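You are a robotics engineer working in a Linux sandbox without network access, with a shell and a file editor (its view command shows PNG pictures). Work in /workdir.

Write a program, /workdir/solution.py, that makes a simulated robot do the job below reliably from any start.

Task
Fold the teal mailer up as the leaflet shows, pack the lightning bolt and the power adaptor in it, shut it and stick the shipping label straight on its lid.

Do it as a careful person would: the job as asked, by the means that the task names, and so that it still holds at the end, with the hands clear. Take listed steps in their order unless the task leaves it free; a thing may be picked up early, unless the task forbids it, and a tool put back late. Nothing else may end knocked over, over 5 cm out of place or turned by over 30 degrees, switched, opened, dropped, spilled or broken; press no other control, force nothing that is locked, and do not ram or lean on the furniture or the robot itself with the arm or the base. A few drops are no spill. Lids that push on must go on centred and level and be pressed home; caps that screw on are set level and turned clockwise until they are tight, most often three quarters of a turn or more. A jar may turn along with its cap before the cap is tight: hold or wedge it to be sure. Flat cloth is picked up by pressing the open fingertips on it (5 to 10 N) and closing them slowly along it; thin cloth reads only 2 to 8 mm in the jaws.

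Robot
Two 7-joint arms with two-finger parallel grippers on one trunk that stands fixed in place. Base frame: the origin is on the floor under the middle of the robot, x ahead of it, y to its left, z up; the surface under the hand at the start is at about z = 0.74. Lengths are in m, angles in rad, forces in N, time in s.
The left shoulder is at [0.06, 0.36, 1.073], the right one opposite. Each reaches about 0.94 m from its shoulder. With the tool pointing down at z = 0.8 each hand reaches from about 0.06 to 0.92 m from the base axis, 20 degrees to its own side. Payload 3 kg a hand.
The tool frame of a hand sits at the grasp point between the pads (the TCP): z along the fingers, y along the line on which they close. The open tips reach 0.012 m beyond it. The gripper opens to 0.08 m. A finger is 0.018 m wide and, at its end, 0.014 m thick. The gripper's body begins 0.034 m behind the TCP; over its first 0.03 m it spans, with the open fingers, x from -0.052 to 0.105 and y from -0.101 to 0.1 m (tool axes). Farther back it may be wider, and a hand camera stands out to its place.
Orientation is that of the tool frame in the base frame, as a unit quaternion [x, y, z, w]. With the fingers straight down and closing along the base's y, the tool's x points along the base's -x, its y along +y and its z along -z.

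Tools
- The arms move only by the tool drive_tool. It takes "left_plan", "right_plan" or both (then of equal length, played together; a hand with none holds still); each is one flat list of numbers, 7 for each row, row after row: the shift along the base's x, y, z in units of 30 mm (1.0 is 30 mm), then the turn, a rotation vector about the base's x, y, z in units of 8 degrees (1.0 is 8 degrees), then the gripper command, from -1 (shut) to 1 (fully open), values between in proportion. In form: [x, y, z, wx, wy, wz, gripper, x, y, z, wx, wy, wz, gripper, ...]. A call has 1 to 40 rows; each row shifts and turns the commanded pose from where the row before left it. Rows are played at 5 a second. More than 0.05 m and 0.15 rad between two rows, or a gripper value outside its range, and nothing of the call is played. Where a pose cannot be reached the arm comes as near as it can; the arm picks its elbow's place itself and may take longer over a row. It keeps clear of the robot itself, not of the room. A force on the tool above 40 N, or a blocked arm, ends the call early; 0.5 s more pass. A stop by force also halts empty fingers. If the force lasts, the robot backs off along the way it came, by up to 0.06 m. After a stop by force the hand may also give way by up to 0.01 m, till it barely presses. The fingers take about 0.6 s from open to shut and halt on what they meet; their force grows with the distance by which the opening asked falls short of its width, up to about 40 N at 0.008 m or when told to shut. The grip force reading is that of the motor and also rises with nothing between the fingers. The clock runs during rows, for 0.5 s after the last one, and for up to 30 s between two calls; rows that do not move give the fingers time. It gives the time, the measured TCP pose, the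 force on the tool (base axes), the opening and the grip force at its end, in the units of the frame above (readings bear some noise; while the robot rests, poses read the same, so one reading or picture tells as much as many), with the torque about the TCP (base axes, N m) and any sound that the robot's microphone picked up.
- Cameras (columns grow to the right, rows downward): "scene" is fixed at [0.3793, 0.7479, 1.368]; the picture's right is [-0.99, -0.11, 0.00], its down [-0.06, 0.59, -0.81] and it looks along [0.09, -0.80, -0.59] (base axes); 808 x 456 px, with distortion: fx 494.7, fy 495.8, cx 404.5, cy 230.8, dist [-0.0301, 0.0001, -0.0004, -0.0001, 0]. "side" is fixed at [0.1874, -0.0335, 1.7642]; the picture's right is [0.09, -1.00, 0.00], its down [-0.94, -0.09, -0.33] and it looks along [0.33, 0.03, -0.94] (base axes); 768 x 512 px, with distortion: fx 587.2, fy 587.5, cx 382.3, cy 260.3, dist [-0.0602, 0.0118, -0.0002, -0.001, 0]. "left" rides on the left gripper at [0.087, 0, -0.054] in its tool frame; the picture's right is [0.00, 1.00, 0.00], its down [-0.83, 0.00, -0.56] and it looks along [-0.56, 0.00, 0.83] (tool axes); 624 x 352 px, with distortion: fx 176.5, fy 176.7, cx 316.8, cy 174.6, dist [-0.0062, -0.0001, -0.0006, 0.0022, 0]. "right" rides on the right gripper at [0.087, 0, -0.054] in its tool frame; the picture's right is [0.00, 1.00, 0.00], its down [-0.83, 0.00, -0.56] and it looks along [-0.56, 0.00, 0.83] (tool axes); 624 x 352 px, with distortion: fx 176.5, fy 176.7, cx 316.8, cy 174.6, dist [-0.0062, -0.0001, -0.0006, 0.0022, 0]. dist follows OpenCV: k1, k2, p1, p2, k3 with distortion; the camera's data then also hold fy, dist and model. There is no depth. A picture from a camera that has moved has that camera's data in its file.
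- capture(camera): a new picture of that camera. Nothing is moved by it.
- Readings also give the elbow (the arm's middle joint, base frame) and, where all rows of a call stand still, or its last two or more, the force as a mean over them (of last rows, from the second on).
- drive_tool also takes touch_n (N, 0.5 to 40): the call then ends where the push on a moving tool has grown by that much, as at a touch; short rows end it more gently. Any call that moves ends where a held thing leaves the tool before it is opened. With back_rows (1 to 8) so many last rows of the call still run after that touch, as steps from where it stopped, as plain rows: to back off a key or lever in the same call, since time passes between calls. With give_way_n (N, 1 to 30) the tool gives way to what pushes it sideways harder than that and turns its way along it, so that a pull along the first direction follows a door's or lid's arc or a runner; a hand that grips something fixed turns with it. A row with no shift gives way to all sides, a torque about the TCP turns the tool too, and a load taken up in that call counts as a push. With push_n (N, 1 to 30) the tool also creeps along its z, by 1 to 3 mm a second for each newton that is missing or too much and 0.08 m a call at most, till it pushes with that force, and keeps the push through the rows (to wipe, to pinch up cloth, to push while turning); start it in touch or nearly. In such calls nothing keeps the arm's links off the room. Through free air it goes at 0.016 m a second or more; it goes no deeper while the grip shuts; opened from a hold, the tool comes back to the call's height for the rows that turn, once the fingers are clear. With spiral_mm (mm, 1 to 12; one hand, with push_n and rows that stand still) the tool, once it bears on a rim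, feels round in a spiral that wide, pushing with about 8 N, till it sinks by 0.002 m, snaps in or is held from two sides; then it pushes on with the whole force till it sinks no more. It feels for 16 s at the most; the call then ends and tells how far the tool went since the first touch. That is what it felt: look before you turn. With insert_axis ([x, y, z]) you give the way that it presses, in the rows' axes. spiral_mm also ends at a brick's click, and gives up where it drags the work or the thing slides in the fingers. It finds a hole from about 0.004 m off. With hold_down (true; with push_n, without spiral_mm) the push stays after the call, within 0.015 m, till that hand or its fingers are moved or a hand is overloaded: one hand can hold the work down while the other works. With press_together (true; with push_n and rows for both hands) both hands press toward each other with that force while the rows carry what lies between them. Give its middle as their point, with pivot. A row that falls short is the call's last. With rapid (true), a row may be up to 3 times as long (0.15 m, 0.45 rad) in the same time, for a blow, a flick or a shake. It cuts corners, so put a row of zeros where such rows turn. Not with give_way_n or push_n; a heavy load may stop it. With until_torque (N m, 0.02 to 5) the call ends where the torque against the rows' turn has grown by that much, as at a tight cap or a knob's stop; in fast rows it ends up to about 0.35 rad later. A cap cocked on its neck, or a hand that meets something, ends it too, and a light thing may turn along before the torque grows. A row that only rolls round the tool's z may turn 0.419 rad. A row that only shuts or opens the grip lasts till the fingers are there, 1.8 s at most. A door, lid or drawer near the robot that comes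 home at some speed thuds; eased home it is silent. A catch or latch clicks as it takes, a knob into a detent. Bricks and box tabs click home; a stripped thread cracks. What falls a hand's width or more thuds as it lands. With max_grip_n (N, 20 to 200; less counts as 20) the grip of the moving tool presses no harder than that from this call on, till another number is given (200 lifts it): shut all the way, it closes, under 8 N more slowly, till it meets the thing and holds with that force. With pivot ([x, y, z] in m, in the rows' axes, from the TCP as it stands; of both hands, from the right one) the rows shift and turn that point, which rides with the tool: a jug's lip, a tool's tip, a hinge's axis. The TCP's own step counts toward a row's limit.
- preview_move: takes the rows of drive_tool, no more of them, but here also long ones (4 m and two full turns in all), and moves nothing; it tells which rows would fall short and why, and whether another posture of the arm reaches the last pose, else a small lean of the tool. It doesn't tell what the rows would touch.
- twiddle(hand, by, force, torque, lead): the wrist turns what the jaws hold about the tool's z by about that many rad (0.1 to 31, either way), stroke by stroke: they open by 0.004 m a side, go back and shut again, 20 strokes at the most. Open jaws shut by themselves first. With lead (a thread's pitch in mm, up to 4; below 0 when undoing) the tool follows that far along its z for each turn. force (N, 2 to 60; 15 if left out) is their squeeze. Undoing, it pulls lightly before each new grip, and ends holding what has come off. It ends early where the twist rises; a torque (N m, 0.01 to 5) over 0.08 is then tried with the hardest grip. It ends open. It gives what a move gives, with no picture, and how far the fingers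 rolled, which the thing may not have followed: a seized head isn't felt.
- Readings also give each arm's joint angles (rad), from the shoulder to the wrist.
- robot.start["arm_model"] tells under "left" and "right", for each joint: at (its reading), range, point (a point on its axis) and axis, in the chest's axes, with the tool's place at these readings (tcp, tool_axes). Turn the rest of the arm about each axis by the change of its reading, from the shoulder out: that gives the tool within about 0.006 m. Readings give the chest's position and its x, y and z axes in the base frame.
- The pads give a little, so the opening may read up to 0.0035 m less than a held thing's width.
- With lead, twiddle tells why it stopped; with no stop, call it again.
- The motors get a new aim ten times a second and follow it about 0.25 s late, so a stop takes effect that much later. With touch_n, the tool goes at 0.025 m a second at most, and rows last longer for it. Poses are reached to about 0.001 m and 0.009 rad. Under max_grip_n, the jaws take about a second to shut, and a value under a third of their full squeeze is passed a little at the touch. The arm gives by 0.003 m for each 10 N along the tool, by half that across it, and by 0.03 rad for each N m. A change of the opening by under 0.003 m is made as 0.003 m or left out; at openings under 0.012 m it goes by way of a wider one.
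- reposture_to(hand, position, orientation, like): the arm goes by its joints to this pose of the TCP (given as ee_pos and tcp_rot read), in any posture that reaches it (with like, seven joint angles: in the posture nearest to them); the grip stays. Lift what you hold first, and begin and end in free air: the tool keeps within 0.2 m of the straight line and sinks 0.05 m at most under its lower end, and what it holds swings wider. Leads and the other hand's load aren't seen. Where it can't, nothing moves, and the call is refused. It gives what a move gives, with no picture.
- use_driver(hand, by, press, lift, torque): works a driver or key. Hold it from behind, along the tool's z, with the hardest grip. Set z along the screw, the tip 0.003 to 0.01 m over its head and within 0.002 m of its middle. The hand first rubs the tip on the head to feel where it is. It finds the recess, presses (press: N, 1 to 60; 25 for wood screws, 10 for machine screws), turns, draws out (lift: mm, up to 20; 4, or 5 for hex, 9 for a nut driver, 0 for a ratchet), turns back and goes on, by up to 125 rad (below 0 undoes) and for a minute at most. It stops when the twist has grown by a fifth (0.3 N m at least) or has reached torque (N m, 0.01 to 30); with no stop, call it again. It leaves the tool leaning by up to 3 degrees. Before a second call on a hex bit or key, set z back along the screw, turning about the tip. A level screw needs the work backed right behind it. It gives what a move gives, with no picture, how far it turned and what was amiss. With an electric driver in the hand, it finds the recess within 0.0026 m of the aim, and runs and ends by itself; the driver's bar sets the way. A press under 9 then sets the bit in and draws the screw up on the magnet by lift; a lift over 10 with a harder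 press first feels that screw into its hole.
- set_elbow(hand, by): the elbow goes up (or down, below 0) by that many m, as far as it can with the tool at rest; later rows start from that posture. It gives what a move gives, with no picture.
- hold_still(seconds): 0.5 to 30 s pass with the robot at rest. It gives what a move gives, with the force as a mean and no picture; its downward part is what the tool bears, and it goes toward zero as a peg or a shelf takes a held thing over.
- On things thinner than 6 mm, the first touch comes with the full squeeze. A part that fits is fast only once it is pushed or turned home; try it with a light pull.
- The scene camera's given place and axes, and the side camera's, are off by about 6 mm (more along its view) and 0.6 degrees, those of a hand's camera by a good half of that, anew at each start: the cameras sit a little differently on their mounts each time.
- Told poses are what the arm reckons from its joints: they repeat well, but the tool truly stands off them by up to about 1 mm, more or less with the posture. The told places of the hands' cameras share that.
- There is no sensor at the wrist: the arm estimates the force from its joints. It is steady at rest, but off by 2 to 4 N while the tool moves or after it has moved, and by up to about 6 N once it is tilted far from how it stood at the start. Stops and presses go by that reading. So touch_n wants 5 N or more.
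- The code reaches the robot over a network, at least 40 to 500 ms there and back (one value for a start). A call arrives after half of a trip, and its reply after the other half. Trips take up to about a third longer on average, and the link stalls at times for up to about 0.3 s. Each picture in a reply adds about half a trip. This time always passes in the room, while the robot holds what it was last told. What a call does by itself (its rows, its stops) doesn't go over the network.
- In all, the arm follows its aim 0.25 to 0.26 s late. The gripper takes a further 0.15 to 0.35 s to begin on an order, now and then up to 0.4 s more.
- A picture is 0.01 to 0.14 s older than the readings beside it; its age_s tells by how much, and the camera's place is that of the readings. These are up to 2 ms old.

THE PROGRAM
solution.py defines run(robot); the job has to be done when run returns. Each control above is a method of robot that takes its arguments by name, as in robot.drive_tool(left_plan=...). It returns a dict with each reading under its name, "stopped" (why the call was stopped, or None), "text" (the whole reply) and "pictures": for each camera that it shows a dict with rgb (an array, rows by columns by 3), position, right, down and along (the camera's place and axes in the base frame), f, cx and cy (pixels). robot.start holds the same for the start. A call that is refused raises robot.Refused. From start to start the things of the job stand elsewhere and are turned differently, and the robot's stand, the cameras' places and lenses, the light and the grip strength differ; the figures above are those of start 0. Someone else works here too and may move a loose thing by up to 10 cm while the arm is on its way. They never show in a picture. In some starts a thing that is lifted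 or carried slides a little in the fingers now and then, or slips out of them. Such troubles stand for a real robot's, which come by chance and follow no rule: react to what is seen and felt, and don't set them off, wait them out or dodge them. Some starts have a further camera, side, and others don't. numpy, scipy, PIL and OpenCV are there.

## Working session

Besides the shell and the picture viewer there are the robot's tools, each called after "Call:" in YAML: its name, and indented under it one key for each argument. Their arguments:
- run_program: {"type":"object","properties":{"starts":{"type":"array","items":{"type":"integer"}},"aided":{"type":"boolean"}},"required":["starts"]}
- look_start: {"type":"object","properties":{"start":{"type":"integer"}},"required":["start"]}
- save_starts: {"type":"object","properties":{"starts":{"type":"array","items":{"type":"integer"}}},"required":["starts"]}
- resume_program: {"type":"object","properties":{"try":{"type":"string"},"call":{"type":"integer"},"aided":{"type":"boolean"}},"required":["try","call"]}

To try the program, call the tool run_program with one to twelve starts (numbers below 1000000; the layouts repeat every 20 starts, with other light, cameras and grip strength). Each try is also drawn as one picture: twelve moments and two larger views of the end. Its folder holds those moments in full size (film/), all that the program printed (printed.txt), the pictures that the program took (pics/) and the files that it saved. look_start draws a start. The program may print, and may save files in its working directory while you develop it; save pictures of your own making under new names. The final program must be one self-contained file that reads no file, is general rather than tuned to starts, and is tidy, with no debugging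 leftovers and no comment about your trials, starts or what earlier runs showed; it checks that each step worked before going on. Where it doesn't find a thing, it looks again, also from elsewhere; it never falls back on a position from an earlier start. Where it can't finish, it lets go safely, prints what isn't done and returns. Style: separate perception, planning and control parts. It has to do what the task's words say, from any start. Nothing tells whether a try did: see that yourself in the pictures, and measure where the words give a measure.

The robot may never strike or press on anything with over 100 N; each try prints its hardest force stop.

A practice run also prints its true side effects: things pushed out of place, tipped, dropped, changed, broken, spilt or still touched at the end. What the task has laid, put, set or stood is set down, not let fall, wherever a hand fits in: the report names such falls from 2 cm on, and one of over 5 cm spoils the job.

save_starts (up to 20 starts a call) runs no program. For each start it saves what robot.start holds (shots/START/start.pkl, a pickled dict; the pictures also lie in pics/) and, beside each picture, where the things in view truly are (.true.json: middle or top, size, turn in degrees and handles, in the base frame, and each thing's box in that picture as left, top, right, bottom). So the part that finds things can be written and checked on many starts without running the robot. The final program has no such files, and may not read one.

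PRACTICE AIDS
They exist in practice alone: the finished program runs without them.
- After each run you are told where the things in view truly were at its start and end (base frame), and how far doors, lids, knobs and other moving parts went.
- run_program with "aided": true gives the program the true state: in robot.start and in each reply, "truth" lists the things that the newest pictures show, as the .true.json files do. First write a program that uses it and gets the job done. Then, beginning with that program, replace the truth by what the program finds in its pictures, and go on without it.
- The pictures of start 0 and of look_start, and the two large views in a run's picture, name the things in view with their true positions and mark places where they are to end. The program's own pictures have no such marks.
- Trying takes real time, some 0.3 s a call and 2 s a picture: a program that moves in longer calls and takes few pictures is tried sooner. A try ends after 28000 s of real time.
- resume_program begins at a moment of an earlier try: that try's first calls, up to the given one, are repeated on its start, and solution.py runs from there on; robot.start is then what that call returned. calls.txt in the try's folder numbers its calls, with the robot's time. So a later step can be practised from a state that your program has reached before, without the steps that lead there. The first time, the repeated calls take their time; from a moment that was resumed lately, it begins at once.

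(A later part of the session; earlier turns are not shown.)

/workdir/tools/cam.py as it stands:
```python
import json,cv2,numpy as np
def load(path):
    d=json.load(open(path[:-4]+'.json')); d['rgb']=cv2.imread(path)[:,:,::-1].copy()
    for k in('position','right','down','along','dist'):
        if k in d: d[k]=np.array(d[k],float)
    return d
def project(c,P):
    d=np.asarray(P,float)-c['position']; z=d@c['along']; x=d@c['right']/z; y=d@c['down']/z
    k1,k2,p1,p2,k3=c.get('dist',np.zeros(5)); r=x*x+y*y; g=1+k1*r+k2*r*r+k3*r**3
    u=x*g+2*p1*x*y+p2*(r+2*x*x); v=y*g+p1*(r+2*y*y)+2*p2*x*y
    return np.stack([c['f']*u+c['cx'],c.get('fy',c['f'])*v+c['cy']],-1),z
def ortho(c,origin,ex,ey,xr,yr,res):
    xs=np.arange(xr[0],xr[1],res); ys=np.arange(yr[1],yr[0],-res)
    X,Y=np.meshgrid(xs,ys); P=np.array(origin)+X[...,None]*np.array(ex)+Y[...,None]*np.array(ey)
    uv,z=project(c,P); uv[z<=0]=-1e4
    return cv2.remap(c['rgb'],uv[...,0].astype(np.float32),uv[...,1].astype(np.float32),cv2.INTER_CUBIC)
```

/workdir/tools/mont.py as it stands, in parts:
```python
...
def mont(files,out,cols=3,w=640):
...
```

```bash
cd /workdir; python3 - <<'E'
import json,glob,pickle,numpy as np
for i in range(20):
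    T={}
    for f in glob.glob(f'shots/{i}/pics/*.true.json'):
        for t in json.load(open(f))['things']: T[t['name']]=t
    s=pickle.load(open(f'shots/{i}/start.pkl','rb'))
    print(i,[ (n,np.round(np.array(t['centre'])*1000).astype(int).tolist()) for n,t in T.items() if not n.startswith(('teal mailer ','goal'))], list(s['pictures']))
E
cat shots/16/pics/*side.true.json | head -c 1500
```

```text
0 [('teal mailer', [535, 75, 741]), ('lightning bolt', [680, 281, 748]), ('power adaptor', [425, 298, 751]), ('shipping label', [483, -340, 815]), ('label feeder', [518, -324, 777])] ['scene', 'right', 'left', 'side']
1 [('teal mailer', [474, 33, 741]), ('lightning bolt', [658, 397, 748]), ('power adaptor', [483, 386, 751]), ('shipping label', [607, -252, 815]), ('label feeder', [641, -234, 777])] ['scene', 'right', 'left', 'side']
2 [('teal mailer', [487, -149, 741]), ('lightning bolt', [503, 276, 748]), ('power adaptor', [320, 276, 751]), ('shipping label', [508, -395, 815]), ('label feeder', [546, -395, 777])] ['scene', 'right', 'left', 'side']
3 [('teal mailer', [500, -37, 741]), ('lightning bolt', [563, 415, 748]), ('power adaptor', [621, 285, 751]), ('shipping label', [695, -324, 815])] ['scene', 'right', 'left', 'side']
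4 [('teal mailer', [519, 4, 741]), ('lightning bolt', [448, 271, 748]), ('power adaptor', [548, 219, 751]), ('shipping label', [689, -424, 815]), ('label feeder', [727, -420, 777])] ['scene', 'right', 'left', 'side']
5 [('teal mailer', [540, -7, 741]), ('lightning bolt', [521, 299, 748]), ('power adaptor', [666, 254, 751]), ('shipping label', [763, -259, 815]), ('label feeder', [794, -282, 777])] ['scene', 'right', 'left', 'side']
6 [('teal mailer', [457, -13, 741]), ('lightning bolt', [744, 174, 748]), ('power adaptor', [574, 371, 751]), ('shipping label', [643, -276, 815]), ('label feeder', [681, -279, 777])] ['scene', 'right', 'left', 'side']
7 [('teal mailer', [513, 171, 741]), ('lightning bolt', [641, 442, 748]), ('power adaptor', [487, 374, 751]), ('shipping label', [555, -231, 815])] ['scene', 'right', 'left', 'side']
8 [('teal mailer', [462, 110, 741]), ('lightning bolt', [675, 304, 748]), ('power adaptor', [378, 355, 751]), ('shipping label', [628, -293, 815]), ('label feeder', [661, -274, 777])] ['scene', 'right', 'left', 'side']
9 [('teal mailer', [474, 78, 741]), ('lightning bolt', [694, 335, 748]), ('power adaptor', [455, 388, 751]), ('shipping label', [652, -192, 815]), ('label feeder', [689, -201, 777])] ['scene', 'right', 'left', 'side']
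10 [('teal mailer', [324, 5, 741]), ('lightning bolt', [310, 346, 748]), ('power adaptor', [510, 253, 751]), ('shipping label', [478, -296, 815]), ('mailer leaflet', [776, -63, 873]), ('label feeder', [512, -311, 777])] ['scene', 'right', 'left', 'side']
11 [('teal mailer', [566, 16, 741]), ('lightning bolt', [692, 363, 748]), ('power adaptor', [497, 277, 751]), ('shipping label', [604, -387, 815]), ('label feeder', [641, -379, 777])] ['scene', 'right', 'left', 'side']
12 [('teal mailer', [636, -5, 741]), ('lightning bolt', [575, 421, 748]), ('power adaptor', [778, 179, 751]), ('shipping label', [658, -345, 815])] ['scene', 'right', 'left', 'side']
13 [('teal mailer', [335, -46, 741]), ('lightning bolt', [588, 245, 748]), ('power adaptor', [417, 265, 751]), ('shipping label', [457, -395, 815]), ('label feeder', [492, -381, 777]), ('pink neon reel', [775, 330, 758])] ['scene', 'right', 'left', 'side']
14 [('teal mailer', [344, -38, 741]), ('lightning bolt', [399, 246, 748]), ('power adaptor', [559, 179, 751]), ('shipping label', [541, -337, 815]), ('label feeder', [576, -353, 777]), ('pink neon reel', [825, 280, 758])] ['scene', 'right', 'left', 'side']
15 [('teal mailer', [540, 119, 741]), ('lightning bolt', [760, 286, 748]), ('power adaptor', [825, 162, 751]), ('shipping label', [676, -284, 815]), ('label feeder', [713, -280, 777])] ['scene', 'right', 'left', 'side']
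16 [('teal mailer', [423, 2, 741]), ('lightning bolt', [537, 267, 748]), ('power adaptor', [549, 404, 751]), ('shipping label', [602, -355, 815]), ('label feeder', [637, -339, 777]), ('pink neon reel', [875, 380, 758])] ['scene', 'right', 'left', 'side']
17 [('teal mailer', [439, 71, 741]), ('lightning bolt', [438, 399, 748]), ('power adaptor', [325, 440, 751]), ('shipping label', [464, -241, 815]), ('label feeder', [497, -224, 777])] ['scene', 'right', 'left', 'side']
18 [('teal mailer', [549, -8, 741]), ('lightning bolt', [799, 331, 748]), ('power adaptor', [525, 327, 751]), ('shipping label', [655, -295, 815]), ('label feeder', [692, -285, 777])] ['scene', 'right', 'left', 'side']
19 [('teal mailer', [592, -34, 741]), ('lightning bolt', [719, 385, 748]), ('power adaptor', [450, 338, 751]), ('shipping label', [608, -345, 815]), ('label feeder', [646, -345, 777])] ['scene', 'right', 'left', 'side']
{"time_s": 0.0, "things": [{"name": "teal mailer", "centre": [0.423, 0.002, 0.741], "size": [0.186, 0.113, 0.003], "yaw": -82.0, "tilt": 0, "foot_top_z": [0.74, 0.743], "box": [320, 270, 440, 365]}, {"name": "lightning bolt", "centre": [0.537, 0.267, 0.748], "size": [0.12, 0.05, 0.017], "yaw": -145.0, "tilt": 0, "foot_top_z": [0.74, 0.757], "box": [275, 173, 302, 230]}, {"name": "teal mailer inside", "top": [0.427, 0.002, 0.743], "size": [0.142, 0.086], "yaw": -82.0}, {"name": "power adaptor", "centre": [0.549, 0.404, 0.751], "size": [0.066, 0.038, 0.022], "yaw": 160.0, "tilt": 0, "foot_top_z": [0.74, 0.762], "box": [211, 146, 250, 182]}, {"name": "shipping label", "centre": [0.602, -0.355, 0.815], "size": [0.06, 0.09, 0.0], "yaw": -65.0, "tilt": 0, "foot_top_z": [0.814, 0.816], "box": [600, 287, 638, 329]}, {"name": "label feeder", "centre": [0.637, -0.339, 0.777], "size": [0.12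, 0.118, 0.075], "yaw": -65.0, "tilt": 0, "foot_top_z": [0.74, 0.815], "box": [582, 270, 654, 330]}, {"name": "teal mailer left lid wing", "centre": [0.582, 0.13, 0.741], "handles": [[0.59, 0.154, 0.741]], "moves": "turns", "axis": [0.99, 0.14, 0.0], "pivot": [0.583, 0.106, 0.741], "now": 0.0, "shut_open": [90.0, 0.0], "box": [345, 195, 382, 242]}, {"name": "teal mailer right back ear", "centre": [0.525, -0.1, 0.741], "handles": [[0.523, -0.12, 0.741]], "moves": "turns", "axis": [-0.99, -0.14, 0.0], "pivot": [0.523, -0.075, 0.741], "now": 0.0, "shut_open": [90.0, 0.0], "box": [439, 275, 475, 313]}, {"
```

```bash
cd /workdir; df -h . | tail -1; du -sh runs; ls runs/063_start16/pics | head; head -c 600 $(ls runs/063_start16/pics/*.json | head -1); echo; cat runs/063_start16/calls.txt | tail -8; cat runs/03[012]_start16/printed.txt | cut -c1-240 | tail -40; nproc; free -g
```

```text
/dev/vda        252G  2.0G   80G   3% /
494M	runs
304_side.json
304_side.png
305_side.json
305_side.png
310_scene.json
310_scene.png
319_side.json
319_side.png
321_right.json
321_right.png
{"position": [0.1888, -0.1277, 1.77], "right": [0.4817, -0.8764, 0.0], "down": [-0.8207, -0.4511, -0.3506], "along": [0.3073, 0.1689, -0.9365], "f": 595.2, "cx": 382.3, "cy": 260.3, "fy": 595.5, "dist": [-0.0602, 0.0118, -0.0002, -0.001, 0], "model": "radial", "age_s": 0.047}
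261 722.2 s drive_tool
262 722.7 s capture
263 728.0 s reposture_to
264 728.5 s capture
265 729.3 s capture
266 732.4 s drive_tool
267 732.9 s capture
268 736.5 s drive_tool
85 0: r[ 60.3 -74.3  47.6] w29.4 F[-0.8 -0.3  2.7] J[ 1.8  0.6 -1.   2.4 -2.1 -0.2  1.5] box[ 1. -0.  2.] -90/0 fw=69
TROUBLE the right hand fell short of its pose
left_joint angles: [-0.033, 0.398, 0.281, 2.655, -0.826, 0.15, -0.527] | right_joint angles: [2.4, 0.552, -1.571, 2.356, -2.649, -0.567, 2.079] | right hand out of reach, approached as far as the arm can: row 5 (row 5: joint 6, 7 at its end
87 trouble: l[-202.1   -0.3   15.1] w78.3 F[-0.7 -2.9 18. ] J[-0.   0.4  0.3  2.7 -0.8  0.1 -0.5] r[  60.9 -104.2  199.7] w29.4 F[ 1.5  0.3 -0.4] J[ 2.4  0.6 -1.6  2.4 -2.6 -0.6  2.1] box[ 1. -0.  2.] -90/0 bw=50 fw=68
TROUBLE the right hand fell short of its pose
left_joint angles: [0.103, 0.71, 0.527, 2.044, -0.023, 0.733, -2.246] | right_joint angles: [0.592, 0.429, 0.164, 2.536, -0.382, 0.192, 0.976] | right hand out of reach, approached as far as the arm can: row 1 (row 1: the arm would meet the
10 trouble: l[ 0.5 43.3 23.9] w39.5 F[0.6 1.6 1.2] J[ 0.1  0.7  0.5  2.  -0.   0.7 -2.2] r[ 28.2 -70.6  17.6] w0.0 F[1.5 2.  0. ] J[ 0.6  0.4  0.2  2.5 -0.4  0.2  1. ] box[0. 0. 2.] -82/0 
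14 in: r[  28.2 -128.1   12.5] w0.0 F[-0.7 -7.7  1.7] J[ 0.7  0.4  0.1  2.7 -0.4  0.1  1.1] l[ 0.9 42.1 17.7] w39.5 F[-3.   2.6 18.3] J[ 0.2  0.7  0.4  2.   0.1  0.7 -2.3] box[0. 0. 1.] -82/0 
16 in: r[  28.3 -127.9   12.5] w0.0 F[  0.2 -13.4   3.2] J[ 0.7  0.4  0.1  2.7 -0.4  0.1  1.1] l[ 0.9 42.2 17.7] w39.5 F[-4.7  4.6 20.2] J[ 0.2  0.7  0.4  2.   0.1  0.7 -2.3] box[0. 0. 1.] -82/0 
20 top: r[  28.6 -106.4   59.3] w0.0 F[ -0.8 -11.9   6.5] J[ 0.5  0.3  0.3  2.7 -0.3  0.3  1. ] l[ 1.2 43.6 17.6] w39.5 F[-3.4  8.7 17. ] J[ 0.2  0.7  0.4  2.   0.1  0.7 -2.3] box[1. 2. 1.] -82/0 fw=46
27 over: r[ 27.2 -32.   47.8] w0.0 F[ 0.2 -3.5  6.1] J[ 1.7  0.6 -0.9  2.5 -0.9 -0.2  1.7] l[ 1.6 42.9 17.6] w39.5 F[-2.6  6.6 18.3] J[ 0.2  0.7  0.4  2.   0.1  0.7 -2.3] box[1. 1. 1.] -82/0 fw=135
31 free: r[  28.1 -122.1  142.5] w0.0 F[ 1.5 -1.7 -0.9] J[ 1.7 -0.1 -0.9  2.8 -1.   0.3  1.6] l[  1.2  42.8 155.9] w39.5 F[0.2 0.3 0. ] J[ 0.1  0.4  0.6  2.1  0.2  1.  -2.3] box[ 1. -0.  2.] -82/0 fw=69
35 seen: box[0. 0. 2.] -82/0 fw=69
43 flown: r[  59.8 -103.4  222.5] w0.0 F[-0.7 -0.6 -0.1] J[-1.   1.1  1.9  2.8 -1.5  1.3  0.1] box[0. 0. 2.] -82/0 fw=69
2.6
48 pinched: r[ 60.8 -73.9  45.9] w2.6 F[-0.3  0.8  1.9] J[-0.7  1.1  1.3  2.6 -2.   1.1  0.3] box[0. 0. 2.] -82/0 fw=68
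50 lifted: r[ 60.4 -84.1  89.9] w2.6 F[-0.6 -1.1 -0.2] J[-0.8  1.   1.4  2.8 -2.2  1.2  0.5] box[ 0.  0. 43.] -82/8 fw=45
53 carried: r[ 60.3 -96.4  28.5] w2.6 F[-0.7 -0.5 -1.3] J[-0.9  1.   2.   2.8 -1.7  1.5  0.5] box[ 1. -0.  1.] -90/16 fw=34
2.6
62 wing: l[-115.4  193.1    2.3] w2.6 F[-0.5  0.9  5.6] J[-0.1  0.7  0.2  2.   1.5  1.4 -0.8] r[ 60.3 -96.3  28.5] w2.6 F[-0.6 -0.2  0.7] J[-0.9  1.   2.   2.8 -1.7  1.5  0.5] box[ 0. -1.  2.] -90/15 fw=36
68 125: l[-116.8  -21.   115.2] w2.6 F[-2.2  4.   8.9] J[-0.2 -0.1  0.3  2.7  1.7  1.5 -2.9] r[ 60.8 -96.6  27.8] w2.6 F[ 3.8 -2.9 -0.4] J[-0.9  1.   2.   2.8 -1.7  1.5  0.4] box[-0. -1.  1.] -90/15 fw=36 l=5
76 let go: l[-175.3  134.1  113.8] w50.4 F[0.1 0.6 5.4] J[-0.2  0.3  0.2  2.2  1.5  1.5 -1.6] r[ 60.3 -96.1  28.3] w2.3 F[-0.4 -0.6 -0.1] J[-0.9  1.   2.   2.8 -1.7  1.5  0.5] box[ 0. -0.  1.] -90/16 fw=34 l=2
86 held: l[-201.8   -0.1   15.3] w80.0 F[-1.5 -2.7 18.4] J[ 0.1  0.4  0.2  2.7 -0.7  0.1 -0.6] r[ 59.9 -73.7  46.9] w2.3 F[-0.8 -0.6 -0.4] J[-0.6  1.1  1.3  2.6 -2.   1.2  0.5] box[-1.  1.  2.] -90/0 bw=50 fw=68
90 out: r[159.6 -60.9 212.1] w0.0 F[-3.5 -0.8  0.3] J[-1.3  1.3  1.9  2.7 -1.2  1.4 -0.6] box[-1.  1.  2.] -90/0 bw=49 fw=68
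94 behind: l[-201.7    0.    15.3] w80.0 F[-1.5 -2.8 18.5] J[ 0.1  0.4  0.2  2.7 -0.7  0.1 -0.6] r[ 30.2 165.5  60.7] w0.0 F[-1.7  0.1  0.3] J[-0.3  1.5  1.3  1.4 -1.   1.6 -2.1] box[-1.  1.  2.] -90/0 bw=54 l=4
TROUBLE a move was stopped: stopped in row 24 (right hand): the force on the tool passed its limit at 41 N (the readings are from after the stop); t
left_joint angles: [0.073, 0.382, 0.199, 2.674, -0.688, 0.115, -0.644] | right_joint angles: [-0.592, 1.333, 1.274, 2.138, -1.236, 1.227, -1.738] | right joints allow a turn about the tool's z of: [5.236, -1.92] | stops so far: 1, the harde
101 trouble: l[-201.3    0.1   15.7] w80.0 F[ 0.9  0.1 -0.6] J[ 0.1  0.4  0.2  2.7 -0.7  0.1 -0.6] r[29.8 19.5 43.6] w9.4 F[-1.1 -0.7  7.3] J[-0.6  1.3  1.3  2.1 -1.2  1.2 -1.7] box[-1. -7.  1.] -92/0 bw=143 fw=68 lbe=-14 l=5 rbe=-14
2
               total        used        free      shared  buff/cache   available
Mem:               3           0           3           0           0           3
Swap:              0           0           0
```

```bash
cd /workdir; python3 - <<'E'
import pickle,numpy as np
s=pickle.load(open('shots/16/start.pkl','rb')); print(s['arm_model']['left']); print(s['arm_model'].keys()); print([k for k in s])
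E
python3 - <<'E'
import sys; sys.path.insert(0,'/workdir/tools')
import cam,glob,numpy as np,cv2,mont
ims=[]
for i in (0,3,5,10,11,12,15,18,19):
    c=cam.load(glob.glob(f'/workdir/shots/{i}/pics/*side.png')[0])
    o=cam.ortho(c,(0,0,0.74),(0,-1,0),(1,0,0),(-0.6,0.6),(0.15,1.05),0.002)[:,:,::-1].copy()
    for x in range(200,1050,100):
        v=int((1050-x)/2); cv2.line(o,(0,v),(600,v),(0,255,255),1); cv2.putText(o,str(x),(0,v-2),0,0.4,(0,255,255))
    cv2.putText(o,str(i),(300,20),0,0.7,(0,0,255),2); ims.append(o)
mont.mont(ims,'/workdir/view/m.png',3,600)
E
```

```text
{'at': [0.07802, 0.08482, 0.04381, 2.0443, -0.00436, 1.01247, 0.12339], 'range': [[-2.86234, 2.86234], [-1.72788, 1.72788], [-2.86234, 2.86234], [0.10472, 3.03687], [-2.86234, 2.86234], [-0.57596, 3.12414], [-3.64774, 2.07694]], 'point': [[0.06, 0.36, 0.0], [0.06, 0.36, 0.0], [0.0867, 0.3579, 0.3149], [0.1683, 0.3479, 0.3079], [0.5349, 0.3026, 0.1745], [0.5349, 0.3026, 0.1745], [0.6222, 0.2918, 0.0675]], 'axis': [[0.0, 0.0, -1.0], [0.0779, 0.997, 0.0], [-0.0844, 0.0066, -0.9964], [0.1213, 0.9926, -0.0037], [-0.8417, 0.1048, 0.5297], [0.1236, 0.9923, 0.0], [-0.0001, 0.0, 1.0]], 'slides': [False, False, False, False, False, False, False], 'tcp': [0.6222, 0.2918, -0.0325], 'tool_axes': [[-1.0, 0.0006, -0.0001], [0.0006, 1.0, 0.0], [0.0001, 0.0, -1.0]]}
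dict_keys(['left', 'right'])
['stopped', 'text', 'clock', 'left_ee_pos', 'left_tcp_rot', 'left_contact_force', 'left_moment', 'left_grip_width', 'left_grip_force', 'left_joint angles', 'left_elbow', 'right_ee_pos', 'right_tcp_rot', 'right_contact_force', 'right_moment', 'right_grip_width', 'right_grip_force', 'right_joint angles', 'right_elbow', 'chest position', 'chest axes', 'pictures', 'arm_model']
```

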